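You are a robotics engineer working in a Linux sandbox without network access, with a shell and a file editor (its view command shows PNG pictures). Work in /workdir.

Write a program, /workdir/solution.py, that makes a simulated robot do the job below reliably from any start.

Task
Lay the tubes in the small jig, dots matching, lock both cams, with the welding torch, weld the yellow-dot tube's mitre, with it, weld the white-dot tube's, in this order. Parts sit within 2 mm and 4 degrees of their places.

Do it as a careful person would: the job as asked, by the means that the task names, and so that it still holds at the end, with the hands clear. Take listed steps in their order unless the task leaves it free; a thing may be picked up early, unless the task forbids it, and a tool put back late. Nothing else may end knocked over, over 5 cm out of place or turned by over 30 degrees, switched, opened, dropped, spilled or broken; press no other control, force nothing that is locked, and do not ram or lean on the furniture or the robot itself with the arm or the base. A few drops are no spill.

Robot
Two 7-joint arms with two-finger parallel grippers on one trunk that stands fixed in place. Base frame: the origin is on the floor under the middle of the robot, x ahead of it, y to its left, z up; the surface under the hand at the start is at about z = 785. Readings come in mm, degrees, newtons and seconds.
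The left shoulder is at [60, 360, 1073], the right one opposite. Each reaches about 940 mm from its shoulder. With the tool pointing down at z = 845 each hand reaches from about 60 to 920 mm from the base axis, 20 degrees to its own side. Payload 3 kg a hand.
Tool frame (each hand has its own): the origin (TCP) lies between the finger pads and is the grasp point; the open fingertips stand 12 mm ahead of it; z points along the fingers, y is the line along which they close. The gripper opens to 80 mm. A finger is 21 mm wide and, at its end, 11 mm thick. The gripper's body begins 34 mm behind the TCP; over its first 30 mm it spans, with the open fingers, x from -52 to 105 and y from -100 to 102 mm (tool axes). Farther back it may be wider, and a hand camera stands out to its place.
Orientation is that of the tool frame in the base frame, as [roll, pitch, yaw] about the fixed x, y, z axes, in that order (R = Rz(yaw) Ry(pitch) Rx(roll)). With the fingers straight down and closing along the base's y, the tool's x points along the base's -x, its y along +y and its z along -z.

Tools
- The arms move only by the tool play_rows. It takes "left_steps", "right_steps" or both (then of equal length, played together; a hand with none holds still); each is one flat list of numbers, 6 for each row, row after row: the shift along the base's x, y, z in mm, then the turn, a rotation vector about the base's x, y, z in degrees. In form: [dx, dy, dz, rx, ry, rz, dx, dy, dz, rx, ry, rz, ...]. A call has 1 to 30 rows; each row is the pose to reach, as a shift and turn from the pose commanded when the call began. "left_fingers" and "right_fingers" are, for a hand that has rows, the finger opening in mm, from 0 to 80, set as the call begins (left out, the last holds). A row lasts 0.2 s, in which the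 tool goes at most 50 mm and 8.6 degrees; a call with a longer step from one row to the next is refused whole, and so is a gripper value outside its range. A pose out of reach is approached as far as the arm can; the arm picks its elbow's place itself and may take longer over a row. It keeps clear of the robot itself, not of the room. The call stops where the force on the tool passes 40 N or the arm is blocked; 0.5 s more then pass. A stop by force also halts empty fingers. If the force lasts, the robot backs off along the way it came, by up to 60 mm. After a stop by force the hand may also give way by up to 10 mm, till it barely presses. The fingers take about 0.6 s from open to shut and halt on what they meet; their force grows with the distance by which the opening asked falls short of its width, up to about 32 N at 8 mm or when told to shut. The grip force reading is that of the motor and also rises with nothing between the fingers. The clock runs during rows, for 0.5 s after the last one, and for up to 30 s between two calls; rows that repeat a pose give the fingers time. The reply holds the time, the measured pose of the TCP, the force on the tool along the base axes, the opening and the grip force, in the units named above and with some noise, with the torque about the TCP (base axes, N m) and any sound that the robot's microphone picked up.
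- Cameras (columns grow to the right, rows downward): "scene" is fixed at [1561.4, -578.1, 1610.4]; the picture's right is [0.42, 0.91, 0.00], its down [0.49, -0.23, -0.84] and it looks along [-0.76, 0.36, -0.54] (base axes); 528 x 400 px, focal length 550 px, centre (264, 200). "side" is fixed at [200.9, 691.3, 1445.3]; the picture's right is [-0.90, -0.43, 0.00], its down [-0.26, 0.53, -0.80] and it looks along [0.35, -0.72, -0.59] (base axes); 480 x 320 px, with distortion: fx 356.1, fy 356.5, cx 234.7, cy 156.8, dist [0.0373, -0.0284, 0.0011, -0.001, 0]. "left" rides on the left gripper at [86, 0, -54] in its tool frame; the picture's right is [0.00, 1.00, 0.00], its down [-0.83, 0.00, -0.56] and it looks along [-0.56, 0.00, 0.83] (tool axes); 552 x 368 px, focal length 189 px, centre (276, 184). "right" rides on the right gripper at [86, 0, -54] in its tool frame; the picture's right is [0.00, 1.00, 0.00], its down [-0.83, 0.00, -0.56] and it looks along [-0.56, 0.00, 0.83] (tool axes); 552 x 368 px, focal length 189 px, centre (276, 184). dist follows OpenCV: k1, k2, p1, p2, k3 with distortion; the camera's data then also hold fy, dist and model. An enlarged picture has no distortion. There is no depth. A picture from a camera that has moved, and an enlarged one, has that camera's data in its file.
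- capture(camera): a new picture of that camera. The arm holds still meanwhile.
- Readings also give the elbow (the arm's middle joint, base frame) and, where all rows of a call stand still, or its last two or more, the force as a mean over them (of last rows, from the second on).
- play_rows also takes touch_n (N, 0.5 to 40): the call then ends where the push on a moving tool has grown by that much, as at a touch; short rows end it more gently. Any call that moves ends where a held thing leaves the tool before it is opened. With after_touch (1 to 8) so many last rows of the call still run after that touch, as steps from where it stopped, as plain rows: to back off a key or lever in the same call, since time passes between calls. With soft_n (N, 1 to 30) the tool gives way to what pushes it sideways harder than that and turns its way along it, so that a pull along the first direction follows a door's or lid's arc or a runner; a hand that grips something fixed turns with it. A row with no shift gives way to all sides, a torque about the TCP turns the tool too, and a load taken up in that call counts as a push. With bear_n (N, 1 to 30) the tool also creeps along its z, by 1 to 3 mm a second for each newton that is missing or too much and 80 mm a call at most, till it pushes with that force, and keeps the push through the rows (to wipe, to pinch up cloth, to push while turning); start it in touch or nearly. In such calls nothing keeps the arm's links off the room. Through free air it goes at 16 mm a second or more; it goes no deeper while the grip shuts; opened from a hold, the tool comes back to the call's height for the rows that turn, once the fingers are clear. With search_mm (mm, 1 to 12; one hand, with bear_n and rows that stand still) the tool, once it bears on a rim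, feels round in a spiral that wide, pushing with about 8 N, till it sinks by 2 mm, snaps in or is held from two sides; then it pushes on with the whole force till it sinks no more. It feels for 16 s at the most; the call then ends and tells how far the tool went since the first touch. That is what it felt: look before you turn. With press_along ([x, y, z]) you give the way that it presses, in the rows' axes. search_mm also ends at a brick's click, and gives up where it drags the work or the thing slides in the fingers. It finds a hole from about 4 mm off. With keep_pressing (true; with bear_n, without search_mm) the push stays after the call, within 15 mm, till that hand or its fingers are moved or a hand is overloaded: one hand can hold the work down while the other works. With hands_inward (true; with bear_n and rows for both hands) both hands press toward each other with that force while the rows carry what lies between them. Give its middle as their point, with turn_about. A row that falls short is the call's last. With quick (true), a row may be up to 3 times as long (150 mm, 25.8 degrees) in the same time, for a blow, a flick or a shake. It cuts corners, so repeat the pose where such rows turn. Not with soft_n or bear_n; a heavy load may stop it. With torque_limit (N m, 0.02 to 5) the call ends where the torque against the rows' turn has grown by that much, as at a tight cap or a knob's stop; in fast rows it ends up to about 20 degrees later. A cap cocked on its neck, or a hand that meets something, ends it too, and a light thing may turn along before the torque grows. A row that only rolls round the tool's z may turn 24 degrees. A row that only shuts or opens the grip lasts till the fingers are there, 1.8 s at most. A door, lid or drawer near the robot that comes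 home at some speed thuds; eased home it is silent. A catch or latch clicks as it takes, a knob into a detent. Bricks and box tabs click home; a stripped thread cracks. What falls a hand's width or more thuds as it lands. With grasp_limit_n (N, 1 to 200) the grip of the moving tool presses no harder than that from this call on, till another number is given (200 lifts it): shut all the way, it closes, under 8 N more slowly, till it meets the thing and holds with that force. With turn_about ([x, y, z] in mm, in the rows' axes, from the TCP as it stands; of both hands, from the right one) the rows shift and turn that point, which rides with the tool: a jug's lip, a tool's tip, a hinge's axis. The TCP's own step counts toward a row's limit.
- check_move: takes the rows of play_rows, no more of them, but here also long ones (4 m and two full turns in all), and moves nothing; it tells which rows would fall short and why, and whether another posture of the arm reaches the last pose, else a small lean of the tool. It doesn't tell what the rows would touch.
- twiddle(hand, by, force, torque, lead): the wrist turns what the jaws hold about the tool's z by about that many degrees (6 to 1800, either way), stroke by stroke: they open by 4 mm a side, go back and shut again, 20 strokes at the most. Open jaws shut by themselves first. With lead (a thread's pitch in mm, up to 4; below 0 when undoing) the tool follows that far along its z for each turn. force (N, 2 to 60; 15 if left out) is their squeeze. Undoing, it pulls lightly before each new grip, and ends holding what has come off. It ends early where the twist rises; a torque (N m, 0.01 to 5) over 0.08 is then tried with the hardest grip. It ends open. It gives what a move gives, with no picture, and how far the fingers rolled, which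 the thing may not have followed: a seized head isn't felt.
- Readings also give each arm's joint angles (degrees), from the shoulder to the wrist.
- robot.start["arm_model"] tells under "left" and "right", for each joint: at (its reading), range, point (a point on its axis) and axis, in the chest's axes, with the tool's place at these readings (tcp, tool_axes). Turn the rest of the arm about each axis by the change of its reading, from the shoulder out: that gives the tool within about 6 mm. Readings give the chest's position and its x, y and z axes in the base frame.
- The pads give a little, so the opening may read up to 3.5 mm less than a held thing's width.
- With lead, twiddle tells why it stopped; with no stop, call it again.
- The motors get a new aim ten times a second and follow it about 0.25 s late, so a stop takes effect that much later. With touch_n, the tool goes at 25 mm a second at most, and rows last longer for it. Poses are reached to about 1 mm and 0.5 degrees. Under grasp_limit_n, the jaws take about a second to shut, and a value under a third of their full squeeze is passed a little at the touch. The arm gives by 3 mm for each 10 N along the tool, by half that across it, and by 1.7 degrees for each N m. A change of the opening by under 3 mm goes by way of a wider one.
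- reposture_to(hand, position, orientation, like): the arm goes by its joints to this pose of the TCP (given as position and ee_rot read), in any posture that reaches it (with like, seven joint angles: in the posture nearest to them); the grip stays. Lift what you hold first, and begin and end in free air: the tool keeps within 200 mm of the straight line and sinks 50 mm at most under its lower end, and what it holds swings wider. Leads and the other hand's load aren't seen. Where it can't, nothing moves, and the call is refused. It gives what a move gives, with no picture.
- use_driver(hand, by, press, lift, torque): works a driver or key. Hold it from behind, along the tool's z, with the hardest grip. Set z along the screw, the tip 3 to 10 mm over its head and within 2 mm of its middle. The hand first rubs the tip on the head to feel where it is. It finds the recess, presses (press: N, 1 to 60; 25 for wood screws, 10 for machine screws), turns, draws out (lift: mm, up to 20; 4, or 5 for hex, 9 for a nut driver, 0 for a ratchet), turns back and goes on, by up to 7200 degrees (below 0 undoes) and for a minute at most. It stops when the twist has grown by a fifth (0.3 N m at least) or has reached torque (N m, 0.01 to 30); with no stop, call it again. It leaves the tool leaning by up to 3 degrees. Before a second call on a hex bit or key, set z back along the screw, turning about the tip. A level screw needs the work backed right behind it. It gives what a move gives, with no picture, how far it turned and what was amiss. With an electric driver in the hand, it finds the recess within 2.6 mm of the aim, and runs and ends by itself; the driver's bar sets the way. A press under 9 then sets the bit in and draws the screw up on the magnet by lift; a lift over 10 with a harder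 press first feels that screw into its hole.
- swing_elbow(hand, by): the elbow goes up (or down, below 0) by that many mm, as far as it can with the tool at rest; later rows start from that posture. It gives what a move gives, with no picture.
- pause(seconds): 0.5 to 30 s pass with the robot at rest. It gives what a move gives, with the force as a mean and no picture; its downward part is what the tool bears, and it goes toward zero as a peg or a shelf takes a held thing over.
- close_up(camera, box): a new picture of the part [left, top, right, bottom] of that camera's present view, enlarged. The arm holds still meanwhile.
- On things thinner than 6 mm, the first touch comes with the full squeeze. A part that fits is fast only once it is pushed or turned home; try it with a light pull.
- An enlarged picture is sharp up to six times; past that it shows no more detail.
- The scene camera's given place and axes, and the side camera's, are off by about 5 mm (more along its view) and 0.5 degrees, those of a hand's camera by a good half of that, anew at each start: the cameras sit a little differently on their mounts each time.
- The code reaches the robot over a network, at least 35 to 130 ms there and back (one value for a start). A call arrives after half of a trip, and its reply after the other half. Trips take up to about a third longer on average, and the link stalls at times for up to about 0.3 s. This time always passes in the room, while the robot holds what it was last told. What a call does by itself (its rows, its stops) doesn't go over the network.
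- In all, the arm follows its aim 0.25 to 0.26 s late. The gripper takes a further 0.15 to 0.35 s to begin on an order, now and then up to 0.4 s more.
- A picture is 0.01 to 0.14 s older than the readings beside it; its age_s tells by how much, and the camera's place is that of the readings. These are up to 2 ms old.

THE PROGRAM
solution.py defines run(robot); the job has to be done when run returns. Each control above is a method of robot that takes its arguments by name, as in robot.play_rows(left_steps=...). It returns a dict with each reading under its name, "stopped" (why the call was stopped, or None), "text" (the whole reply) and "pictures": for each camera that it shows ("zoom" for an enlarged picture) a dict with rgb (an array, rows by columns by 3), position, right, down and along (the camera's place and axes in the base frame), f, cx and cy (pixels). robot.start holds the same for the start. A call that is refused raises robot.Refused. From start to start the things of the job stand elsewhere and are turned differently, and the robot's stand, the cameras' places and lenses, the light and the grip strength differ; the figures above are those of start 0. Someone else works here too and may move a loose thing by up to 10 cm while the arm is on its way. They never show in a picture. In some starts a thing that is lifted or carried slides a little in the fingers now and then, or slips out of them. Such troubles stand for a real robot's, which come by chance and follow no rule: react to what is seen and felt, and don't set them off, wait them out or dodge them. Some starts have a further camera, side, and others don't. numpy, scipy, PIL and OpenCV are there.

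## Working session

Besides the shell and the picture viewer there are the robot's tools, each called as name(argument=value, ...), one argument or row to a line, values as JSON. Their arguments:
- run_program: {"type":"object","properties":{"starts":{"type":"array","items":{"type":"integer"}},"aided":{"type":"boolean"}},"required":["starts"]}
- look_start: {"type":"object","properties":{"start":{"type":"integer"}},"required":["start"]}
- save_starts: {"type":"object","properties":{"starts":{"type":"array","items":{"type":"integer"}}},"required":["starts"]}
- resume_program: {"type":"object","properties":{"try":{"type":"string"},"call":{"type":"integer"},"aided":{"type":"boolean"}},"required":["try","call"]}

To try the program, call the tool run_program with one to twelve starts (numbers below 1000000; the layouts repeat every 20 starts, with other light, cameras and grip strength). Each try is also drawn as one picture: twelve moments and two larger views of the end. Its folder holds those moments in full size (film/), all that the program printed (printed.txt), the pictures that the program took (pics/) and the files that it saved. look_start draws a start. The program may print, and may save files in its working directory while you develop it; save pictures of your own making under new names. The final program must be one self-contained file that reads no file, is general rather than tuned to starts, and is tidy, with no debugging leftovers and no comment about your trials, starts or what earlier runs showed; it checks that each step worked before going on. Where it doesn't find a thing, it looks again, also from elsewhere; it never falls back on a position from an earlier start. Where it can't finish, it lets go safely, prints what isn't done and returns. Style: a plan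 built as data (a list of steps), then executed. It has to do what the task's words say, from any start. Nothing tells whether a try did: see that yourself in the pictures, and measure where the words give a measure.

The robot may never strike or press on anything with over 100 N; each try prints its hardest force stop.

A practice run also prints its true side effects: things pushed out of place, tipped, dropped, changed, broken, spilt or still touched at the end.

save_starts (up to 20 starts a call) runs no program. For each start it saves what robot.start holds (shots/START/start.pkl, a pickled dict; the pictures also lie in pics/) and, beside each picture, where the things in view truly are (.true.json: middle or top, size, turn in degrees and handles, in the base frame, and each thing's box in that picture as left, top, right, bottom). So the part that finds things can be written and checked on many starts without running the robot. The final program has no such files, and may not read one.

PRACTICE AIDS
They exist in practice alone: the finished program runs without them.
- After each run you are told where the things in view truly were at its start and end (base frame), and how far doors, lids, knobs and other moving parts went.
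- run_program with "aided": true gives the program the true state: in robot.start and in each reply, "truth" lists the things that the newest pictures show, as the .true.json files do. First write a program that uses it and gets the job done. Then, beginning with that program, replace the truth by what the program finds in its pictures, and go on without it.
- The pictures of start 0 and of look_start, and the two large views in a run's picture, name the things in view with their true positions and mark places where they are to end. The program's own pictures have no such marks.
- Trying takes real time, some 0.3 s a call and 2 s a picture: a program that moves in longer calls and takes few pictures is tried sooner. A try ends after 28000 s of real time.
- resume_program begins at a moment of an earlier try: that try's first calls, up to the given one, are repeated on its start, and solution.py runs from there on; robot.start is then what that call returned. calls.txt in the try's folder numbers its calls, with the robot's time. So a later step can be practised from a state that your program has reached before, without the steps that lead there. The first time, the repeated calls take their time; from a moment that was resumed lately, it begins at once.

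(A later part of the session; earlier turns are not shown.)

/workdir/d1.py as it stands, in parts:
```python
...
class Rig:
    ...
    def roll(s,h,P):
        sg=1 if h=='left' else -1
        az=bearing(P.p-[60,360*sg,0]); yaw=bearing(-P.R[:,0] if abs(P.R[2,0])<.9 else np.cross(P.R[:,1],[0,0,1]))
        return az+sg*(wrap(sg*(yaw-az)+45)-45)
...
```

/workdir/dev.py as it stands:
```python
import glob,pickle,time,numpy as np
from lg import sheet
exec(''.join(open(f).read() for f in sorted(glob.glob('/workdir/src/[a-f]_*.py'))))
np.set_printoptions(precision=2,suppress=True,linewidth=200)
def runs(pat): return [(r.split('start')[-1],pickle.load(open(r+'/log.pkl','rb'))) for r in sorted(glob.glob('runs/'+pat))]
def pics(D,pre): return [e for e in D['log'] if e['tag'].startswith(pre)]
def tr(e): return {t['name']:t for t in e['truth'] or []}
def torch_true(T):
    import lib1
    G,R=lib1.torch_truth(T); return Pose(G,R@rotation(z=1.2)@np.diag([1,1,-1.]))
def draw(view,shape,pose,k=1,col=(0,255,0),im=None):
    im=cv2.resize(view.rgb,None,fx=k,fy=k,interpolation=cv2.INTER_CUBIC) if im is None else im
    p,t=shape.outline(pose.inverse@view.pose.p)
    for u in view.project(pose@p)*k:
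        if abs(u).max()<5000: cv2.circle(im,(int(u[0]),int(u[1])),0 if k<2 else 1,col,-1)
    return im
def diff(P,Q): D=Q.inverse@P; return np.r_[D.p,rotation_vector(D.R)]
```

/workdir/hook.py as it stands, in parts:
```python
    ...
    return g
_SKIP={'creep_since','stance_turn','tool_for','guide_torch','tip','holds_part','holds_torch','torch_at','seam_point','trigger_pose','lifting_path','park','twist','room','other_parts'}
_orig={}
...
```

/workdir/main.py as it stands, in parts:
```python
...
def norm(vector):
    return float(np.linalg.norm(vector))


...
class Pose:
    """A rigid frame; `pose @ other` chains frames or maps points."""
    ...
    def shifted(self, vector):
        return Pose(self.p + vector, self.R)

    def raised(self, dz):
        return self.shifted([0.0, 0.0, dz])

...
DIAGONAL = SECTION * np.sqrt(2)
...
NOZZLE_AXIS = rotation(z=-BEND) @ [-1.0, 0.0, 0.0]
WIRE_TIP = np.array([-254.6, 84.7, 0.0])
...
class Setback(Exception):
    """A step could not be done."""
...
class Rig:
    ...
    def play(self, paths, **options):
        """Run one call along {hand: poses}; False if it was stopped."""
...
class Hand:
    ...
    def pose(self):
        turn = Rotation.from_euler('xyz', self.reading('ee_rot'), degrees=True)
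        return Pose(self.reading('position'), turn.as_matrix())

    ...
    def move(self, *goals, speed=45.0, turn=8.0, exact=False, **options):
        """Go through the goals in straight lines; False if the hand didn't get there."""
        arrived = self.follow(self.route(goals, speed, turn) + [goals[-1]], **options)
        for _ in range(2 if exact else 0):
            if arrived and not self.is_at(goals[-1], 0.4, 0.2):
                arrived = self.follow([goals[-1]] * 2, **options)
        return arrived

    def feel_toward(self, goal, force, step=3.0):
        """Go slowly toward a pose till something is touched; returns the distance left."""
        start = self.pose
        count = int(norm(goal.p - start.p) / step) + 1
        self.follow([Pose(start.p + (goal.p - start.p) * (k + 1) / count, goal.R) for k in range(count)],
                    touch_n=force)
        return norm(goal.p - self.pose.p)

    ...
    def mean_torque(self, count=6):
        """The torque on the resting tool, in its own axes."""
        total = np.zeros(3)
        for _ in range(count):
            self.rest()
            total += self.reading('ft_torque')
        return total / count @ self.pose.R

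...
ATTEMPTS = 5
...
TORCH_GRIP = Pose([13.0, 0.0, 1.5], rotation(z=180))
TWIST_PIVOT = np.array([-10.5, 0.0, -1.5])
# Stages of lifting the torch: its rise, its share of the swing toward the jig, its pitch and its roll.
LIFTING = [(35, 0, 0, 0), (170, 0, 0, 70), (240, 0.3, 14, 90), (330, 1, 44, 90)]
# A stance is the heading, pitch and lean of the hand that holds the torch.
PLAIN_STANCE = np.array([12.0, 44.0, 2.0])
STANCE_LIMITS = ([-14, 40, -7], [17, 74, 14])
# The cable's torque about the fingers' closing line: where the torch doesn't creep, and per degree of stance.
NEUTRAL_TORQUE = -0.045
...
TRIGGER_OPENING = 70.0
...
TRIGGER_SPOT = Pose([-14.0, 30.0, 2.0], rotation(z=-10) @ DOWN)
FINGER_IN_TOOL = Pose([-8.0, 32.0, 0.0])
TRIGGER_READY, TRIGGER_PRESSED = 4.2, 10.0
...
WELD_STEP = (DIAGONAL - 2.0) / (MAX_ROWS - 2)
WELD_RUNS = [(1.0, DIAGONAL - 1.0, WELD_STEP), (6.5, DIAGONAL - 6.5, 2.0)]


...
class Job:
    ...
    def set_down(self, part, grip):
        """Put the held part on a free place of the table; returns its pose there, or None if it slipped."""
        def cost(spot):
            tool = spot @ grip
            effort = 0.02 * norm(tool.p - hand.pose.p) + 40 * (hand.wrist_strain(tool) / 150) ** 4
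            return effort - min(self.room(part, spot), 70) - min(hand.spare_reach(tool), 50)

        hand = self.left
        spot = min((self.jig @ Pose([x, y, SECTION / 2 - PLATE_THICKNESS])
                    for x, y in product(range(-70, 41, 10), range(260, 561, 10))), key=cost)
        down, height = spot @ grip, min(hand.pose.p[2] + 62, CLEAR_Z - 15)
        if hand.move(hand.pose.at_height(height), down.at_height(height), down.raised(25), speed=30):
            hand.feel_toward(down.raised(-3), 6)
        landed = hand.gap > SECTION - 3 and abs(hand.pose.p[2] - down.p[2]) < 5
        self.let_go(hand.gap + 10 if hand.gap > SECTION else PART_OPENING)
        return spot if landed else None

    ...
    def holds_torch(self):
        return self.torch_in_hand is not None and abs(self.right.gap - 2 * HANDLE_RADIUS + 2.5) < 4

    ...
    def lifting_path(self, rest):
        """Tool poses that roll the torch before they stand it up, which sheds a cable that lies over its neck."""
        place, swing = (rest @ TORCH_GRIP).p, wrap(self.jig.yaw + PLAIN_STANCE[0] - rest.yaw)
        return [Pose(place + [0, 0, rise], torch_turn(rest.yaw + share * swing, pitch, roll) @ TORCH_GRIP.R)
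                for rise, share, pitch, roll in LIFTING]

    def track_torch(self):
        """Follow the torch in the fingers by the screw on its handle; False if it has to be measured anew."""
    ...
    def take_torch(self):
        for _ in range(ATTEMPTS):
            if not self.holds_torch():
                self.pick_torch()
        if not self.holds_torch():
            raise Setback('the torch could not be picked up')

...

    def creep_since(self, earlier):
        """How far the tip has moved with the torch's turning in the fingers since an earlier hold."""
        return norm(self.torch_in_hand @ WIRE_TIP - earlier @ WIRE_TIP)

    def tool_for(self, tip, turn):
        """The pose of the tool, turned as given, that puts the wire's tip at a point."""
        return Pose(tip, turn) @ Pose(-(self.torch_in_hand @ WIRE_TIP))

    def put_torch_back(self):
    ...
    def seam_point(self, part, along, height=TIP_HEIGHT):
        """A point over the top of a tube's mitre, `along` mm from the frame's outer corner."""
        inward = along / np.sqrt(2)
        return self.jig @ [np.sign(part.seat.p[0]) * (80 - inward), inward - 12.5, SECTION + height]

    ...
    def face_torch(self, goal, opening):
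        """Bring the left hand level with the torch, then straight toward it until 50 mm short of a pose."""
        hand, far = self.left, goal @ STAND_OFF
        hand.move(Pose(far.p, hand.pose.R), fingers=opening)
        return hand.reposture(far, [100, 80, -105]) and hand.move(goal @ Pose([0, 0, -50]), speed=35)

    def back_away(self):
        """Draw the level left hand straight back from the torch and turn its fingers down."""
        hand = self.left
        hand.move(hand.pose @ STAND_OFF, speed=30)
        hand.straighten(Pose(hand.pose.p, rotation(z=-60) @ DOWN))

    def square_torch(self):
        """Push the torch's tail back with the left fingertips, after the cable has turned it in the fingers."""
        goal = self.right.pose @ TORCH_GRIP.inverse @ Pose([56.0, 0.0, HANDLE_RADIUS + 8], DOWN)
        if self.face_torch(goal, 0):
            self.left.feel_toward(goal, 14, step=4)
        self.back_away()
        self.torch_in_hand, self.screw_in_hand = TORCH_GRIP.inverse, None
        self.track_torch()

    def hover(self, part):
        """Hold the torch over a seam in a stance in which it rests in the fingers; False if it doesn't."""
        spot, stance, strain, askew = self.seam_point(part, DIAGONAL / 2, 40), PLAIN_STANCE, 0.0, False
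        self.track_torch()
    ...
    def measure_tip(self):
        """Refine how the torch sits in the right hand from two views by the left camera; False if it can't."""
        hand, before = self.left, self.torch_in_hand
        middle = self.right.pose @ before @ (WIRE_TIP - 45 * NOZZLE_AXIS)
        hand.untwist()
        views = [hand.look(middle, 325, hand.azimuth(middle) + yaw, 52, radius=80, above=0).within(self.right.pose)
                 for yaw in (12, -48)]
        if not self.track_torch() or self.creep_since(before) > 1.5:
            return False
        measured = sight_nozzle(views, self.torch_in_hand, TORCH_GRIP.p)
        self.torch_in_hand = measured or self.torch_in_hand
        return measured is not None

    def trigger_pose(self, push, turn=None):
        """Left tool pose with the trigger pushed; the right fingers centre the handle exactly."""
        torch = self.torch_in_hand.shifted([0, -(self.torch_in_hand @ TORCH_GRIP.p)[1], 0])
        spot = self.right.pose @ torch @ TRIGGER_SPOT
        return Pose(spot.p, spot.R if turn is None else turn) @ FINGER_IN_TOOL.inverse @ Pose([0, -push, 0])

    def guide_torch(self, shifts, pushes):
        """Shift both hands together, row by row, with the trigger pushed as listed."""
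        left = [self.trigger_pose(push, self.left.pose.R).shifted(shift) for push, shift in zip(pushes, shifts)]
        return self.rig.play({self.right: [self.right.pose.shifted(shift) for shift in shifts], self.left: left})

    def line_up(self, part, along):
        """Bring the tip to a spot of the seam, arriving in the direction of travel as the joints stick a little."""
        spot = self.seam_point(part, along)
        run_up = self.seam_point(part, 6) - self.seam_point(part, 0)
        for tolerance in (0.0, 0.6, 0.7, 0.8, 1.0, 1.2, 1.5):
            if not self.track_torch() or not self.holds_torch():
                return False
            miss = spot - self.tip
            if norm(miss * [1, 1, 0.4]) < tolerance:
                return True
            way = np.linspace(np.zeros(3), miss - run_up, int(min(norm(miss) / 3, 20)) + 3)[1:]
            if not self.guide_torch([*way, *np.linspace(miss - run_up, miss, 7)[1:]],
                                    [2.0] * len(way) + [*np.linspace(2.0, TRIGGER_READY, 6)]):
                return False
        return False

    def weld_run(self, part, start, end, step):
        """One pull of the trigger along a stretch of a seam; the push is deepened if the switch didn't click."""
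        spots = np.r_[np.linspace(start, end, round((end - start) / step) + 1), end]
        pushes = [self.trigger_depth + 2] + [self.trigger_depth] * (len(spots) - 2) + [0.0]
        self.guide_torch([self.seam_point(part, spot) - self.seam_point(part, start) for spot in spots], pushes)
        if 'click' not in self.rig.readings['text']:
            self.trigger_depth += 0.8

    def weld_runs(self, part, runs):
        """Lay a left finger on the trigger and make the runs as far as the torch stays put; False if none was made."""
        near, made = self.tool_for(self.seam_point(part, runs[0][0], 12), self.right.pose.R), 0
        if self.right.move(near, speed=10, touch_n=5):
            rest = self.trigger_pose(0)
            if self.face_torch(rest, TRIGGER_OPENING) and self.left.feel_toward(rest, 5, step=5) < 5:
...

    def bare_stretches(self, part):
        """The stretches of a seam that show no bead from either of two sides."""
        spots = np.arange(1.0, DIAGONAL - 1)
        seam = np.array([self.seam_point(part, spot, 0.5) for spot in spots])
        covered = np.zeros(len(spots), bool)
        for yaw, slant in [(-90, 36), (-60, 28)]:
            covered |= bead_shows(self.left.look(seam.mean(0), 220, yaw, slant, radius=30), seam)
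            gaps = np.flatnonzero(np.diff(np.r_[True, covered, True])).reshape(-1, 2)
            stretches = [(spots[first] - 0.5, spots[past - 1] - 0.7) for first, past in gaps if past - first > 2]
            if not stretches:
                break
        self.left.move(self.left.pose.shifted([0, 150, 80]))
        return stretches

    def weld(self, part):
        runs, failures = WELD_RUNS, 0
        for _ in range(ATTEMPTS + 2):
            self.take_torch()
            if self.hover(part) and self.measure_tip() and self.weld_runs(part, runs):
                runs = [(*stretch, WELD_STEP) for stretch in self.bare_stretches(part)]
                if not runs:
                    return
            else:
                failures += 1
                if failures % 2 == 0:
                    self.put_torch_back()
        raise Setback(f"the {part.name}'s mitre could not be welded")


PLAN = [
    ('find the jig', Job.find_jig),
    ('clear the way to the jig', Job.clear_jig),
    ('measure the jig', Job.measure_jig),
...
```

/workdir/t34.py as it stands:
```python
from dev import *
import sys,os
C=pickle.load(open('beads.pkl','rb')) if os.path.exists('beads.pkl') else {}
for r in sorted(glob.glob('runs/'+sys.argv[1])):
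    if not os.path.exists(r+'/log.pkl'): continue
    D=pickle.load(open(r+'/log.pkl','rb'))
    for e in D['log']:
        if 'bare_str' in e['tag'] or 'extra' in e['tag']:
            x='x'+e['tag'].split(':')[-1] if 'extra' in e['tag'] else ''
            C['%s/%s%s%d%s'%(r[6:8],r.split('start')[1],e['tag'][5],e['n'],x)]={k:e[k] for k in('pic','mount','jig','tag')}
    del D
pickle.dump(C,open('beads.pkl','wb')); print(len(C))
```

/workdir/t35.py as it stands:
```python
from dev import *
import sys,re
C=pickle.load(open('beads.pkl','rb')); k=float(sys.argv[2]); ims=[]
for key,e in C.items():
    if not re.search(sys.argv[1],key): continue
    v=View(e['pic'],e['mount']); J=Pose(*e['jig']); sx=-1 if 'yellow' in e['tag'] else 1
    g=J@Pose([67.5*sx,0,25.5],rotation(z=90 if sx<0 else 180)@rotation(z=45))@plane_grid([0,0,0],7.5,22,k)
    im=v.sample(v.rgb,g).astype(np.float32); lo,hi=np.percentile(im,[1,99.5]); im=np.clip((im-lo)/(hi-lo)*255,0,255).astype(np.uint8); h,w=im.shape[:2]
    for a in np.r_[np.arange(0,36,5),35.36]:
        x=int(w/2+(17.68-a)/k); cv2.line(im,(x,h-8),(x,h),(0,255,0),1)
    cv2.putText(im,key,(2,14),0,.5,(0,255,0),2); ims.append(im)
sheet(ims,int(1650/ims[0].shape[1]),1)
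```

```bash
cd /workdir && cp -r src old/src_063 && for r in runs/04[5-9]* runs/063*; do echo -n "$(basename $r):$(grep -h '= cable_across' $r/log.txt | awk '{printf "%s,",$3}') "; done; echo; python3 - <<'E'
import re
p='src/h_job.py'; s=open(p).read()
s=s.replace('''# Stages of lifting the torch: its rise, its share of the swing toward the jig, its pitch and its roll.
LIFTING = [(35, 0, 0, 0), (170, 0, 0, 70), (240, 0.3, 14, 90), (330, 1, 44, 90)]
''','''# Stages of lifting the torch: its rise, its share of the swing toward the jig, its pitch and its roll.
# Rolling it early sheds a cable that loops over its neck, but turns it more in the fingers.
PLAIN_LIFT = [(50, 0, 4, 0), (130, 0, 8, 0), (200, 0, 14, 40), (250, 0.2, 22, 80), (330, 1, 44, 90)]
SHEDDING_LIFT = [(35, 0, 0, 0), (170, 0, 0, 70), (240, 0.3, 14, 90), (330, 1, 44, 90)]
''')
s=s.replace('''        """Tool poses that roll the torch before they stand it up, which sheds a cable that lies over its neck."""
''','''        """Tool poses that take the torch from where it rests to the plain stance."""
''')
s=s.replace("for rise, share, pitch, roll in LIFTING]","for rise, share, pitch, roll in (SHEDDING_LIFT if self.cable_on_jig else PLAIN_LIFT)]")
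s=s.replace('''WELD_RUNS = [(1.0, DIAGONAL - 1.0, WELD_STEP), (6.5, DIAGONAL - 6.5, 2.0)]
''','''FIRST_RUN = (1.0, DIAGONAL - 1.0, WELD_STEP)
FILLING_RUN = (6.5, DIAGONAL - 6.5, 2.0)
''')
a=s.index("    def trigger_pose("); b=s.index("    def bare_stretches(")
s=s[:a]+'''    def trigger_pose(self, push, turn=None):
        """Left tool pose with the trigger pushed; the right fingers centre the handle exactly."""
        torch = self.torch_in_hand.shifted([0, -(self.torch_in_hand @ TORCH_GRIP.p)[1], 0])
        spot = self.right.pose @ torch @ TRIGGER_SPOT
        return Pose(spot.p, spot.R if turn is None else turn) @ FINGER_IN_TOOL.inverse @ Pose([0, -push, 0])

    def guide_torch(self, shifts, pushes, ready):
        """Shift both hands together, the left one from its ready pose, with the trigger pushed as listed."""
        left = [ready.shifted(shift) @ Pose([0, TRIGGER_READY - push, 0]) for push, shift in zip(pushes, shifts)]
        return self.rig.play({self.right: [self.right.pose.shifted(shift) for shift in shifts], self.left: left})

    def line_up(self, part, along):
        """Bring the tip to a spot of the seam, arriving in the direction of travel as the joints stick a little."""
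        spot = self.seam_point(part, along)
        run_up = self.seam_point(part, 6) - self.seam_point(part, 0)
        for tolerance in (0.0, 0.6, 0.7, 0.8, 1.0, 1.2, 1.5):
            if not self.torch_stayed(2.0):
                return False
            miss = spot - self.tip
            if norm(miss * [1, 1, 0.4]) < tolerance:
                return True
            way = np.linspace(np.zeros(3), miss - run_up, int(min(norm(miss) / 3, 20)) + 3)[1:]
            if not self.guide_torch([*way, *np.linspace(miss - run_up, miss, 7)[1:]],
                                    [2.0] * len(way) + [*np.linspace(2.0, TRIGGER_READY, 6)],
                                    self.trigger_pose(TRIGGER_READY, self.left.pose.R)):
                return False
        return False

    def weld_run(self, part, start, end, step):
        """One pull of the trigger along a stretch of a seam; the push is deepened if the switch didn't click.

        The finger stays where it lies on the trigger, since moving it across would turn the torch.
        """
        spots = np.r_[np.linspace(start, end, round((end - start) / step) + 1), end]
        shifts = [self.seam_point(part, spot) - self.seam_point(part, start) for spot in spots]
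        pushes = [self.trigger_depth + 2] + [self.trigger_depth] * (len(spots) - 2) + [0.0]
        self.guide_torch(shifts, pushes, self.left.pose)
        if 'click' not in self.rig.readings['text']:
            self.trigger_depth += 0.8

    def weld_runs(self, part, runs):
        """Lay a left finger on the trigger and make the runs as far as the torch stays put; returns how many."""
        near, made = self.tool_for(self.seam_point(part, runs[0][0], 12), self.right.pose.R), 0
        if self.right.move(near, speed=10, touch_n=5):
            rest = self.trigger_pose(0)
            if self.face_torch(rest, TRIGGER_OPENING) and self.left.feel_toward(rest, 5, step=5) < 5:
                while made < len(runs) and self.line_up(part, runs[made][0]):
                    self.weld_run(part, *runs[made])
                    made += 1
                self.left.move(self.left.pose @ Pose([0, 3, 0]))
            self.back_away()
        self.right.move(self.right.pose.raised(30), self.right.pose.shifted([0, -170, 50]), speed=20)
        return made

'''+s[b:]
a=s.index("    def weld(self, part):"); b=s.index("PLAN = [")
s=s[:a]+'''    def weld(self, part):
        runs, failures = [FIRST_RUN, FILLING_RUN], 0
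        for _ in range(ATTEMPTS + 3):
            self.take_torch()
            made = self.hover(part) and self.measure_tip() and self.weld_runs(part, runs)
            if made:
                unfilled = [run for run in runs[made:] if run is FILLING_RUN]
                runs = [(*stretch, WELD_STEP) for stretch in self.bare_stretches(part)] or unfilled
                if not runs:
                    return
            else:
                failures += 1
                if failures % 2 == 0:
                    self.put_torch_back()
        raise Setback(f"the {part.name}'s mitre could not be welded")


'''+s[b:]
s=s.replace('''    def creep_since(self, earlier):
        """How far the tip has moved with the torch's turning in the fingers since an earlier hold."""
        return norm(self.torch_in_hand @ WIRE_TIP - earlier @ WIRE_TIP)
''','''    def torch_stayed(self, limit):
        """Whether the torch has turned so little in the fingers since the last look that its tip moved under `limit`."""
        before = self.torch_in_hand @ WIRE_TIP
        return self.track_torch() and self.holds_torch() and norm(self.torch_in_hand @ WIRE_TIP - before) < limit
''')
s=s.replace('''            self.track_torch()
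            before = self.torch_in_hand
            strain = np.clip(0.6 * (self.right.mean_torque()[1] - NEUTRAL_TORQUE), -0.05, 0.05)
            steady = self.track_torch() and self.creep_since(before) < 0.3 + 0.1 * tries
''','''            self.track_torch()
            strain = np.clip(0.6 * (self.right.mean_torque()[1] - NEUTRAL_TORQUE), -0.05, 0.05)
            steady = self.torch_stayed(0.3 + 0.1 * tries)
''')
s=s.replace('''        hand, before = self.left, self.torch_in_hand
        middle = self.right.pose @ before @ (WIRE_TIP - 45 * NOZZLE_AXIS)
''','''        hand = self.left
        middle = self.right.pose @ self.torch_in_hand @ (WIRE_TIP - 45 * NOZZLE_AXIS)
''')
s=s.replace("        if not self.track_torch() or self.creep_since(before) > 1.5:\n","        if not self.torch_stayed(1.5):\n")
open(p,'w').write(s)
E
sed -i "s/_SKIP={'creep_since',/_SKIP={'torch_stayed',/" hook.py; grep -n "creep_since\|WELD_RUNS\|LIFTING" src/*.py xs.py hook.py; cat build.sh; ./build.sh; awk 'length>120' main.py; cat wv.py
```

```text
045_start161:0.87,0.65,0.50, 045_start163:0.27,0.36,0.28, 045_start169:0.95,0.66,0.69, 045_start170:0.33,0.32,0.33, 046_start166:0.30,0.34,0.32, 046_start172:0.31,0.36,0.26, 046_start173:0.33,0.27,0.34, 046_start181:0.81,0.63,0.48, 046_start184:0.90,0.80,0.56, 046_start189:0.98,0.68,0.57, 047_start182:0.29,0.33,0.31, 047_start185:0.34,0.33,0.30, 047_start187:0.30,0.31,0.30, 047_start191:0.33,0.34,0.26, 047_start194:0.31,0.33,0.37, 047_start199:0.33,0.34,0.35, 048_start180:0.29,0.37,0.36, 048_start188:0.31,0.31,0.35, 048_start195:0.30,0.36,0.26, 048_start196:0.32,0.32,0.26, 048_start197:0.31,0.34,0.33, 048_start198:0.32,0.32,0.33, 049_start201:0.83,0.65,0.63, 049_start204:0.86,0.77,0.90, 049_start209:0.98,0.62,0.54, 049_start215:0.31,0.33,0.28, 049_start217:0.30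,0.33,0.39, 049_start219:0.32,0.34,0.30, 063_start202:0.30,0.37,0.33, 063_start210:0.34,0.31,0.33, 063_start216:0.33,0.33,0.30, 063_start221:0.77,0.67,0.60, 063_start224:0.95,0.79,0.91, 063_start229:0.91,0.63,0.62, 
#!/bin/bash
cd /workdir; cat src/[a-h]_*.py > main.py; cat main.py hook.py "$@" > solution.py; python3 -c "import solution"
        """Whether the torch has turned so little in the fingers since the last look that its tip moved under `limit`."""
import glob,re,sys
for r in sorted(glob.glob('runs/'+sys.argv[1])):
    out=[]; n=0
    for l in open(r+'/log.txt'):
        t=re.sub(r' +',' ',l.strip()); m=re.match(r'#(\d+)',t)
        if m: n=int(m.group(1))
        if t.startswith('> weld:'): out.append('\n  '+t[2:]+'#%d'%n)
        if not out: continue
        if t.startswith('< mean_torque'): out.append('Ty'+t.split('[')[1].split()[1])
        for k,a in [('hover','H'),('measure_tip','M'),('line_up','L'),('face_torch','F'),('weld_runs','W')]:
            if t.startswith('< '+k) and 'False' in t: out.append(a+'!%d'%n)
        if t.startswith('< measure_tip True'): out.append('M(tw %s)'%t.split('[')[-1].split()[1])
        for k,a in [('square_torch','SQ'),('put_torch_back','BACK'),('pick_torch','PICK'),('weld_run','RUN')]:
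            if t.startswith('> '+k) and not t.startswith('> weld_runs'): out.append(a+'%d'%n)
        if t.startswith('< bare_str'): out.append(t[t.index('('):])
        if 'weld_run' not in t and '!!' in t and 'click' not in t: out.append('['+t[t.index('!!')+3:][:50]+']')
    print(r[5:],*out)
```

```bash
cd /workdir && sed -i 's/        """Whether the torch has turned so little in the fingers since the last look that its tip moved under `limit`."""/        """Whether the tip has moved less than `limit` with the torch'"'"'s turning in the fingers since the last look."""/' src/h_job.py && ./build.sh && awk 'length>120' main.py; grep -n "def torch_stayed" -A4 main.py
```

```text
1281:    def torch_stayed(self, limit):
1282-        """Whether the tip has moved less than `limit` with the torch's turning in the fingers since the last look."""
1283-        before = self.torch_in_hand @ WIRE_TIP
1284-        return self.track_torch() and self.holds_torch() and norm(self.torch_in_hand @ WIRE_TIP - before) < limit
1285-
```

run_program(
  starts=[216,236,235,237,244,243],
)

```text
start 216: the program ran to its end; ended at 1352 s after 683 calls; force stops 0; side effects: none; picture: runs/064_start216/film.png
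truly, at the start (base frame, mm): mitred bar middle [537.0, 234.0, 797.0], turned -93.0 degrees; yellow-dot tube middle [494.0, 314.0, 797.0], turned 22.0 degrees; white-dot tube middle [516.0, 455.0, 797.0], turned 25.0 degrees; welding torch middle [531.0, -260.0, 802.0], turned -2.0 degrees; yellow cam lever middle [510.0, 110.0, 811.0], turned to 90.0 degrees (shut 0.0, open 90.0); torch trigger middle [541.0, -240.0, 802.0], turned to -0.0 degrees (shut 0.0, open 8.0); white cam lever middle [620.0, 110.0, 811.0], turned to 90.0 degrees (shut 0.0, open 90.0); angle bracket middle [737.0, 0.0, 804.0], turned -90.0 degrees; fillet base plate middle [720.0, 0.0, 787.0], turned -90.0 degrees; butt joint plate middle [714.0, 440.0, 787.0], turned -90.0 degrees
truly, at the end (base frame, mm): mitred bar middle [565.0, -38.0, 807.0], turned -90.0 degrees; yellow-dot tube middle [498.0, 20.0, 807.0], turned -90.0 degrees; white-dot tube middle [633.0, 20.0, 807.0], turned -90.0 degrees; welding torch middle [524.0, -268.0, 802.0], turned 0.0 degrees; gas nozzle middle [411.0, -392.0, 801.0], turned 0.0 degrees; torch trigger middle [534.0, -248.0, 802.0], turned to -0.0 degrees (shut 0.0, open 8.0); butt joint plate middle [714.0, 440.0, 787.0], turned -90.0 degrees; butt joint plate middle [766.0, 440.0, 787.0], turned -90.0 degrees; tube offcut middle [788.0, -570.0, 800.0], turned -35.0 degrees; box section offcut middle [780.0, 642.0, 812.0], turned 0.0 degrees; torch cable middle [858.0, -327.0, 852.0]; channel offcut middle [760.0, 206.0, 810.0], turned -92.0 degrees; yellow cam lever middle [498.0, 122.0, 811.0], turned to 0.0 degrees (shut 0.0, open 90.0); first ram pusher middle [902.0, -416.0, 877.0], slid to 21.7 (shut 0.0, open 25.0); tube offcut middle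 [785.0, -640.0, 800.0], turned -25.0 degrees; wire speed dial middle [666.0, -824.0, 1004.0], turned to 120.0 degrees (shut 0.0, open 240.0)
truly, parts that move: yellow cam lever turns from 0 (shut) to 90 (open) degrees: 90 at the start, -0 to 90 on the way, 0 at the end; torch trigger turns from 0 (shut) to 8 (open) degrees: -0 at the start, -0 to 2 on the way, -0 at the end; white cam lever turns from 0 (shut) to 90 (open) degrees: 90 at the start, 0.8 to 90 on the way, 0.8 at the end; near clamp arm turns from 0 (shut) to 85 (open) degrees: 1.3 at the start, 1.3 to 1.3 on the way, 1.3 at the end; first ram pusher slides from 0 (shut) to 25 (open) mm: 21.7 at the start, 21.7 to 21.7 on the way, 21.7 at the end; wire speed dial turns from 0 (shut) to 240 (open) degrees: 120 at the start, 120 to 120 on the way, 120 at the end; wire feed button slides from 0 (shut) to 3 (open) mm: -0 at the start, -0 to -0 on the way, -0 at the end; gas test button slides from 0 (shut) to 3 (open) mm: -0 at the start, -0 to -0 on the way, -0 at the end
The job is done.

start 236: the program ran to its end; ended at 667 s after 364 calls; force stops 0; side effects: none; picture: runs/064_start236/film.png
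truly, at the start (base frame, mm): mitred bar middle [537.0, 234.0, 797.0], turned -93.0 degrees; yellow-dot tube middle [494.0, 314.0, 797.0], turned 22.0 degrees; white-dot tube middle [516.0, 454.0, 797.0], turned 25.0 degrees; welding torch middle [531.0, -260.0, 802.0], turned -2.0 degrees; torch trigger middle [541.0, -241.0, 802.0], turned to -0.0 degrees (shut 0.0, open 8.0); white cam lever middle [620.0, 110.0, 811.0], turned to 90.0 degrees (shut 0.0, open 90.0); yellow cam lever middle [510.0, 110.0, 811.0], turned to 90.0 degrees (shut 0.0, open 90.0); angle bracket middle [737.0, 0.0, 804.0], turned -90.0 degrees; fillet base plate middle [720.0, 0.0, 787.0], turned -90.0 degrees; channel offcut middle [760.0, 129.0, 810.0], turned -90.0 degrees; near frame rail middle [896.0, 42.0, 869.0], turned -90.0 degrees; butt joint plate middle [714.0, 440.0, 787.0], turned -90.0 degrees
truly, at the end (base frame, mm): mitred bar middle [565.0, -38.0, 807.0], turned -90.0 degrees; yellow-dot tube middle [498.0, 20.0, 807.0], turned -90.0 degrees; white-dot tube middle [632.0, 20.0, 807.0], turned -90.0 degrees; welding torch middle [533.0, -259.0, 802.0], turned 0.0 degrees; gas nozzle middle [418.0, -382.0, 802.0], turned 0.0 degrees; butt joint plate middle [714.0, 440.0, 787.0], turned -90.0 degrees; torch trigger middle [543.0, -239.0, 802.0], turned to -0.0 degrees (shut 0.0, open 8.0); butt joint plate middle [766.0, 440.0, 787.0], turned -90.0 degrees; tube offcut middle [788.0, -570.0, 800.0], turned -35.0 degrees; box section offcut middle [780.0, 642.0, 812.0], turned 0.0 degrees; torch cable middle [863.0, -327.0, 852.0]; channel offcut middle [760.0, 206.0, 810.0], turned -92.0 degrees; yellow cam lever middle [498.0, 122.0, 811.0], turned to -0.0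 degrees (shut 0.0, open 90.0); first ram pusher middle [902.0, -416.0, 877.0], slid to 21.7 (shut 0.0, open 25.0); tube offcut middle [785.0, -640.0, 800.0], turned -25.0 degrees; wire speed dial middle [666.0, -824.0, 1004.0], turned to 120.0 degrees (shut 0.0, open 240.0)
truly, parts that move: torch trigger turns from 0 (shut) to 8 (open) degrees: -0 at the start, -0 to 2.5 on the way, -0 at the end; white cam lever turns from 0 (shut) to 90 (open) degrees: 90 at the start, 0 to 90 on the way, 0 at the end; yellow cam lever turns from 0 (shut) to 90 (open) degrees: 90 at the start, -0 to 90 on the way, -0 at the end; near clamp arm turns from 0 (shut) to 85 (open) degrees: 1.3 at the start, 1.3 to 1.3 on the way, 1.3 at the end; first ram pusher slides from 0 (shut) to 25 (open) mm: 21.7 at the start, 21.7 to 21.7 on the way, 21.7 at the end; near clamp handle turns from 0 (shut) to 60 (open) degrees: -0 at the start, -0 to -0 on the way, -0 at the end; wire speed dial turns from 0 (shut) to 240 (open) degrees: 120 at the start, 120 to 120 on the way, 120 at the end
The job is done.

start 235: the program ran to its end; ended at 830 s after 490 calls; force stops 0; side effects: none; picture: runs/064_start235/film.png
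truly, at the start (base frame, mm): mitred bar middle [540.0, 216.0, 797.0], turned 117.0 degrees; yellow-dot tube middle [632.0, 310.0, 797.0], turned -172.0 degrees; white-dot tube middle [550.0, 415.0, 797.0], turned -38.0 degrees; welding torch middle [585.0, -348.0, 801.0], turned 2.0 degrees; yellow cam lever middle [560.0, 60.0, 811.0], turned to 90.0 degrees (shut 0.0, open 90.0); torch trigger middle [594.0, -328.0, 801.0], turned to -0.0 degrees (shut 0.0, open 8.0); white cam lever middle [670.0, 60.0, 811.0], turned to 90.0 degrees (shut 0.0, open 90.0); angle bracket middle [787.0, -50.0, 804.0], turned -90.0 degrees; fillet base plate middle [770.0, -50.0, 787.0], turned -90.0 degrees; butt joint plate middle [764.0, 390.0, 787.0], turned -90.0 degrees; channel offcut middle [810.0, 79.0, 810.0], turned -90.0 degrees; gas nozzle middle [476.0, -475.0, 800.0], turned 2.0 degrees; channel offcut middle [810.0, 156.0, 810.0], turned -92.0 degrees
truly, at the end (base frame, mm): mitred bar middle [615.0, -88.0, 807.0], turned -90.0 degrees; yellow-dot tube middle [548.0, -30.0, 807.0], turned -90.0 degrees; white-dot tube middle [682.0, -30.0, 807.0], turned -90.0 degrees; welding torch middle [583.0, -354.0, 802.0], turned 6.0 degrees; gas nozzle middle [483.0, -488.0, 802.0], turned 6.0 degrees; torch trigger middle [590.0, -333.0, 802.0], turned to -0.0 degrees (shut 0.0, open 8.0); butt joint plate middle [764.0, 390.0, 787.0], turned -90.0 degrees; butt joint plate middle [816.0, 390.0, 787.0], turned -90.0 degrees; box section offcut middle [830.0, 592.0, 812.0], turned 0.0 degrees; tube offcut middle [838.0, -620.0, 800.0], turned -35.0 degrees; yellow cam lever middle [547.0, 72.0, 811.0], turned to -0.0 degrees (shut 0.0, open 90.0)
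truly, parts that move: yellow cam lever turns from 0 (shut) to 90 (open) degrees: 90 at the start, 0 to 90 on the way, -0 at the end; torch trigger turns from 0 (shut) to 8 (open) degrees: -0 at the start, -0 to 2.9 on the way, -0 at the end; white cam lever turns from 0 (shut) to 90 (open) degrees: 90 at the start, -0 to 90 on the way, -0 at the end; near clamp arm turns from 0 (shut) to 85 (open) degrees: 1.3 at the start, 1.3 to 1.3 on the way, 1.3 at the end; near clamp handle turns from 0 (shut) to 60 (open) degrees: -0 at the start, -0 to -0 on the way, -0 at the end; first ram pusher slides from 0 (shut) to 25 (open) mm: 21.7 at the start, 21.7 to 21.7 on the way, 21.7 at the end
The job is done.

start 237: the program ran to its end; ended at 483 s after 277 calls; force stops 0; side effects: none; picture: runs/064_start237/film.png
truly, at the start (base frame, mm): mitred bar middle [505.0, 98.0, 797.0], turned -82.0 degrees; yellow-dot tube middle [492.0, 265.0, 797.0], turned 175.0 degrees; white-dot tube middle [581.0, 184.0, 797.0], turned -165.0 degrees; welding torch middle [487.0, -435.0, 801.0], turned -1.0 degrees; angle bracket middle [687.0, -150.0, 804.0], turned -90.0 degrees; near clamp arm middle [869.0, -381.0, 900.0], turned to 1.3 degrees (shut 0.0, open 85.0); near clamp handle middle [901.0, -381.0, 950.0], turned to -0.0 degrees (shut 0.0, open 60.0); fillet base plate middle [670.0, -150.0, 787.0], turned -90.0 degrees; torch trigger middle [497.0, -415.0, 801.0], turned to -0.0 degrees (shut 0.0, open 8.0); butt joint plate middle [664.0, 290.0, 787.0], turned -90.0 degrees; near frame rail middle [845.0, -108.0, 869.0], turned -90.0 degrees; channel offcut middle [710.0, 56.0, 810.0], turned -92.0 degrees; butt joint plate middle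 [716.0, 290.0, 787.0], turned -90.0 degrees; torch cable middle [851.0, -449.0, 859.0]; white cam lever middle [570.0, -40.0, 811.0], turned to 90.0 degrees (shut 0.0, open 90.0); channel offcut middle [710.0, -21.0, 810.0], turned -90.0 degrees
truly, at the end (base frame, mm): mitred bar middle [515.0, -188.0, 807.0], turned -90.0 degrees; yellow-dot tube middle [448.0, -130.0, 807.0], turned -90.0 degrees; white-dot tube middle [582.0, -130.0, 807.0], turned -90.0 degrees; welding torch middle [490.0, -436.0, 802.0], turned 3.0 degrees; torch trigger middle [498.0, -415.0, 802.0], turned to -0.0 degrees (shut 0.0, open 8.0); box section offcut middle [730.0, 492.0, 812.0], turned 0.0 degrees; gas nozzle middle [382.0, -565.0, 801.0], turned 3.0 degrees; butt joint plate middle [664.0, 290.0, 787.0], turned -90.0 degrees; butt joint plate middle [716.0, 290.0, 787.0], turned -90.0 degrees; torch cable middle [837.0, -432.0, 858.0]; near clamp arm middle [869.0, -381.0, 900.0], turned to 1.3 degrees (shut 0.0, open 85.0); square tube middle [864.0, 461.0, 865.0], turned 0.0 degrees; near clamp handle middle [901.0, -381.0, 950.0], turned to -0.0 degrees (shut 0.0, open 60.0); square tube middle [867.0, 483.0, 865.0], turned 0.0 degrees; first ram pusher middle [852.0, -566.0, 877.0], slid to 21.7 (shut 0.0, open 25.0); square tube middle [870.0, 504.0, 865.0], turned 0.0 degrees
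truly, parts that move: near clamp arm turns from 0 (shut) to 85 (open) degrees: 1.3 at the start, 1.3 to 1.3 on the way, 1.3 at the end; near clamp handle turns from 0 (shut) to 60 (open) degrees: -0 at the start, -0 to -0 on the way, -0 at the end; torch trigger turns from 0 (shut) to 8 (open) degrees: -0 at the start, -0 to 1.9 on the way, -0 at the end; white cam lever turns from 0 (shut) to 90 (open) degrees: 90 at the start, -0 to 90 on the way, -0 at the end; yellow cam lever turns from 0 (shut) to 90 (open) degrees: 90 at the start, -0 to 90 on the way, -0 at the end; first ram pusher slides from 0 (shut) to 25 (open) mm: 21.7 at the start, 21.7 to 21.7 on the way, 21.7 at the end
The job is done.

start 244: the program ran to its end; ended at 754 s after 441 calls; force stops 0; side effects: none; picture: runs/064_start244/film.png
truly, at the start (base frame, mm): mitred bar middle [610.0, 420.0, 797.0], turned -41.0 degrees; yellow-dot tube middle [625.0, 266.0, 797.0], turned 2.0 degrees; white-dot tube middle [672.0, 313.0, 797.0], turned -2.0 degrees; welding torch middle [644.0, -360.0, 801.0], turned -6.0 degrees; yellow cam lever middle [610.0, 60.0, 811.0], turned to 90.0 degrees (shut 0.0, open 90.0); white cam lever middle [720.0, 60.0, 811.0], turned to 90.0 degrees (shut 0.0, open 90.0)
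truly, at the end (base frame, mm): mitred bar middle [665.0, -88.0, 807.0], turned -90.0 degrees; yellow-dot tube middle [598.0, -30.0, 807.0], turned -90.0 degrees; white-dot tube middle [732.0, -30.0, 807.0], turned -90.0 degrees; welding torch middle [641.0, -363.0, 798.0], turned -7.0 degrees; gas nozzle middle [511.0, -469.0, 795.0], turned -7.0 degrees; torch trigger middle [653.0, -345.0, 800.0], turned to -0.0 degrees (shut 0.0, open 8.0); torch cable middle [687.0, -307.0, 823.0]; butt joint plate middle [814.0, 390.0, 787.0], turned -90.0 degrees; butt joint plate middle [866.0, 390.0, 787.0], turned -90.0 degrees; yellow cam lever middle [598.0, 72.0, 811.0], turned to 0.1 degrees (shut 0.0, open 90.0); box section offcut middle [880.0, 592.0, 812.0], turned 0.0 degrees
truly, parts that move: yellow cam lever turns from 0 (shut) to 90 (open) degrees: 90 at the start, 0.1 to 90 on the way, 0.1 at the end; white cam lever turns from 0 (shut) to 90 (open) degrees: 90 at the start, 2.2 to 90 on the way, 2.2 at the end; torch trigger turns from 0 (shut) to 8 (open) degrees: -0 at the start, -0 to 2.3 on the way, -0 at the end; near clamp arm turns from 0 (shut) to 85 (open) degrees: 1.3 at the start, 1.3 to 1.3 on the way, 1.3 at the end; near clamp handle turns from 0 (shut) to 60 (open) degrees: -0 at the start, -0 to -0 on the way, -0 at the end; first ram pusher slides from 0 (shut) to 25 (open) mm: 21.7 at the start, 21.7 to 21.7 on the way, 21.7 at the end
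The job is done.

start 243: the program ran to its end; ended at 525 s after 317 calls; force stops 0; side effects: none; picture: runs/064_start243/film.png
truly, at the start (base frame, mm): mitred bar middle [680.0, 133.0, 797.0], turned -114.0 degrees; yellow-dot tube middle [576.0, 53.0, 797.0], turned -177.0 degrees; white-dot tube middle [631.0, 307.0, 797.0], turned -77.0 degrees; welding torch middle [641.0, -416.0, 801.0], turned -4.0 degrees; yellow cam lever middle [610.0, -40.0, 811.0], turned to 90.0 degrees (shut 0.0, open 90.0); white cam lever middle [720.0, -40.0, 811.0], turned to 90.0 degrees (shut 0.0, open 90.0); torch trigger middle [652.0, -396.0, 802.0], turned to -0.0 degrees (shut 0.0, open 8.0); angle bracket middle [837.0, -150.0, 804.0], turned -90.0 degrees; fillet base plate middle [820.0, -150.0, 787.0], turned -90.0 degrees; channel offcut middle [860.0, -21.0, 810.0], turned -90.0 degrees
truly, at the end (base frame, mm): mitred bar middle [665.0, -187.0, 807.0], turned -90.0 degrees; yellow-dot tube middle [598.0, -130.0, 807.0], turned -90.0 degrees; white-dot tube middle [732.0, -130.0, 807.0], turned -90.0 degrees; welding torch middle [643.0, -417.0, 802.0], turned -2.0 degrees; gas nozzle middle [524.0, -536.0, 801.0], turned -2.0 degrees; torch trigger middle [653.0, -398.0, 802.0], turned to -0.0 degrees (shut 0.0, open 8.0); butt joint plate middle [814.0, 290.0, 787.0], turned -90.0 degrees; box section offcut middle [880.0, 492.0, 812.0], turned 0.0 degrees; butt joint plate middle [866.0, 290.0, 787.0], turned -90.0 degrees
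truly, parts that move: yellow cam lever turns from 0 (shut) to 90 (open) degrees: 90 at the start, -0 to 90 on the way, -0 at the end; white cam lever turns from 0 (shut) to 90 (open) degrees: 90 at the start, -0 to 90 on the way, 0 at the end; torch trigger turns from 0 (shut) to 8 (open) degrees: -0 at the start, -0 to 1.8 on the way, -0 at the end; near clamp arm turns from 0 (shut) to 85 (open) degrees: 1.3 at the start, 1.3 to 1.3 on the way, 1.3 at the end; near clamp handle turns from 0 (shut) to 60 (open) degrees: -0 at the start, -0 to -0 on the way, -0 at the end; first ram pusher slides from 0 (shut) to 25 (open) mm: 21.7 at the start, 21.7 to 21.7 on the way, 21.7 at the end
The job is done.
```

```bash
cd /workdir; python3 wv.py '064*'; python3 t56.py '064*'; python3 t34.py '064*'; python3 t35.py '^64' 0.11
```

```text
064_start216 
  weld:yellow#456 Ty-0.02 Ty-0.05 M(tw 4.5) RUN507 L!513 () Ty-0.05 M(tw 5.2) RUN559 () 
  weld:white#569 Ty-0.04 M(tw 5.2) RUN606 L!615 ((26.50 29.30)) Ty-0.03 M(tw 4.7) RUN661 () BACK671
064_start235 
  weld:yellow#219 Ty-0.05 M(tw -2.6) L!250 Ty-0.06 M(tw -2.3) RUN292 L!295 ((20.50 33.30)) Ty-0.07 M(tw -3.7) RUN341 () 
  weld:white#351 Ty-0.05 M(tw -4.) RUN391 RUN412 ((31.50 33.30)) Ty-0.06 M(tw -4.) RUN468 () BACK478
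064_start236 
  weld:yellow#228 Ty-0.06 M(tw 3.5) RUN265 RUN280 () 
  weld:white#290 Ty-0.04 M(tw 3.6) RUN333 RUN342 () BACK352
064_start237 
  weld:yellow#142 Ty-0.04 M(tw 2.7) RUN182 RUN188 () 
  weld:white#198 Ty0.01 Ty-0.02 M(tw 2.1) RUN240 RUN255 () BACK265
064_start243 
  weld:yellow#140 Ty-0.1 Ty-0.07 Ty-0.04 M(tw 1.9) RUN199 RUN208 () 
  weld:white#218 Ty-0.08 Ty-0.08 Ty-0.06 M(tw 1.2) RUN283 RUN295 () BACK305
064_start244 
  weld:yellow#205 Ty-0.01 Ty-0.02 Ty-0.03 M(tw 10.7) RUN270 L!276 () Ty-0.01 Ty0. Ty-0.02 M(tw 9.5) RUN341 () 
  weld:white#351 Ty0.05 Ty0.01 Ty0.02 M(tw 9.) RUN404 RUN419 () BACK429
064_216 508 e0 [ 0.28 -0.72  0.28] e1 [ 0.44 -1.19 -1.11] dz  -1.4 creep [-0.01 -0.01  0.06]
064_216 607 e0 [0.79 0.34 0.44] e1 [-0.34 -0.86 -0.08] dz  -0.5 creep [-0.01  0.    0.09]
064_235 293 e0 [-0.11 -0.09 -0.66] e1 [-1.   -1.47 -0.98] dz  -0.3 creep [ 5.93 -2.25 -1.54]
064_235 392 e0 [-0.75  0.27 -1.52] e1 [-0.05 -1.46 -0.61] dz   0.9 creep [ 0.    0.04 -0.14]
064_236 266 e0 [-0.38 -0.58  0.58] e1 [ 0.03 -1.57  0.36] dz  -0.2 creep [0.02 0.06 0.01]
064_236 334 e0 [-0.31 -0.17 -0.29] e1 [ 0.14 -1.06 -0.16] dz   0.1 creep [ 0.04  0.07 -0.29]
064_237 183 e0 [-0.24 -0.54 -0.  ] e1 [ 0.08 -1.59  0.68] dz   0.7 creep [ 0.07  0.15 -0.42]
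064_237 241 e0 [-0.39  0.23 -1.13] e1 [-0.54  0.08 -0.91] dz   0.2 creep [ 0.03  0.06 -0.25]
064_243 200 e0 [ 0.32  0.39 -0.13] e1 [ 0.52 -0.71 -0.88] dz  -0.7 creep [ 0.04  0.08 -0.32]
064_243 284 e0 [ 0.66 -0.95 -0.33] e1 [ 0.8  -2.85  0.42] dz   0.7 creep [ 0.05  0.14 -0.18]
064_244 271 e0 [-0.39  1.2   0.6 ] e1 [1.99 0.03 0.11] dz  -0.5 creep [-0.01  0.04  0.1 ]
064_244 405 e0 [-0.28  0.77 -0.79] e1 [-0.64  1.62 -0.57] dz   0.2 creep [ 0.02  0.05 -0.03]
162
```

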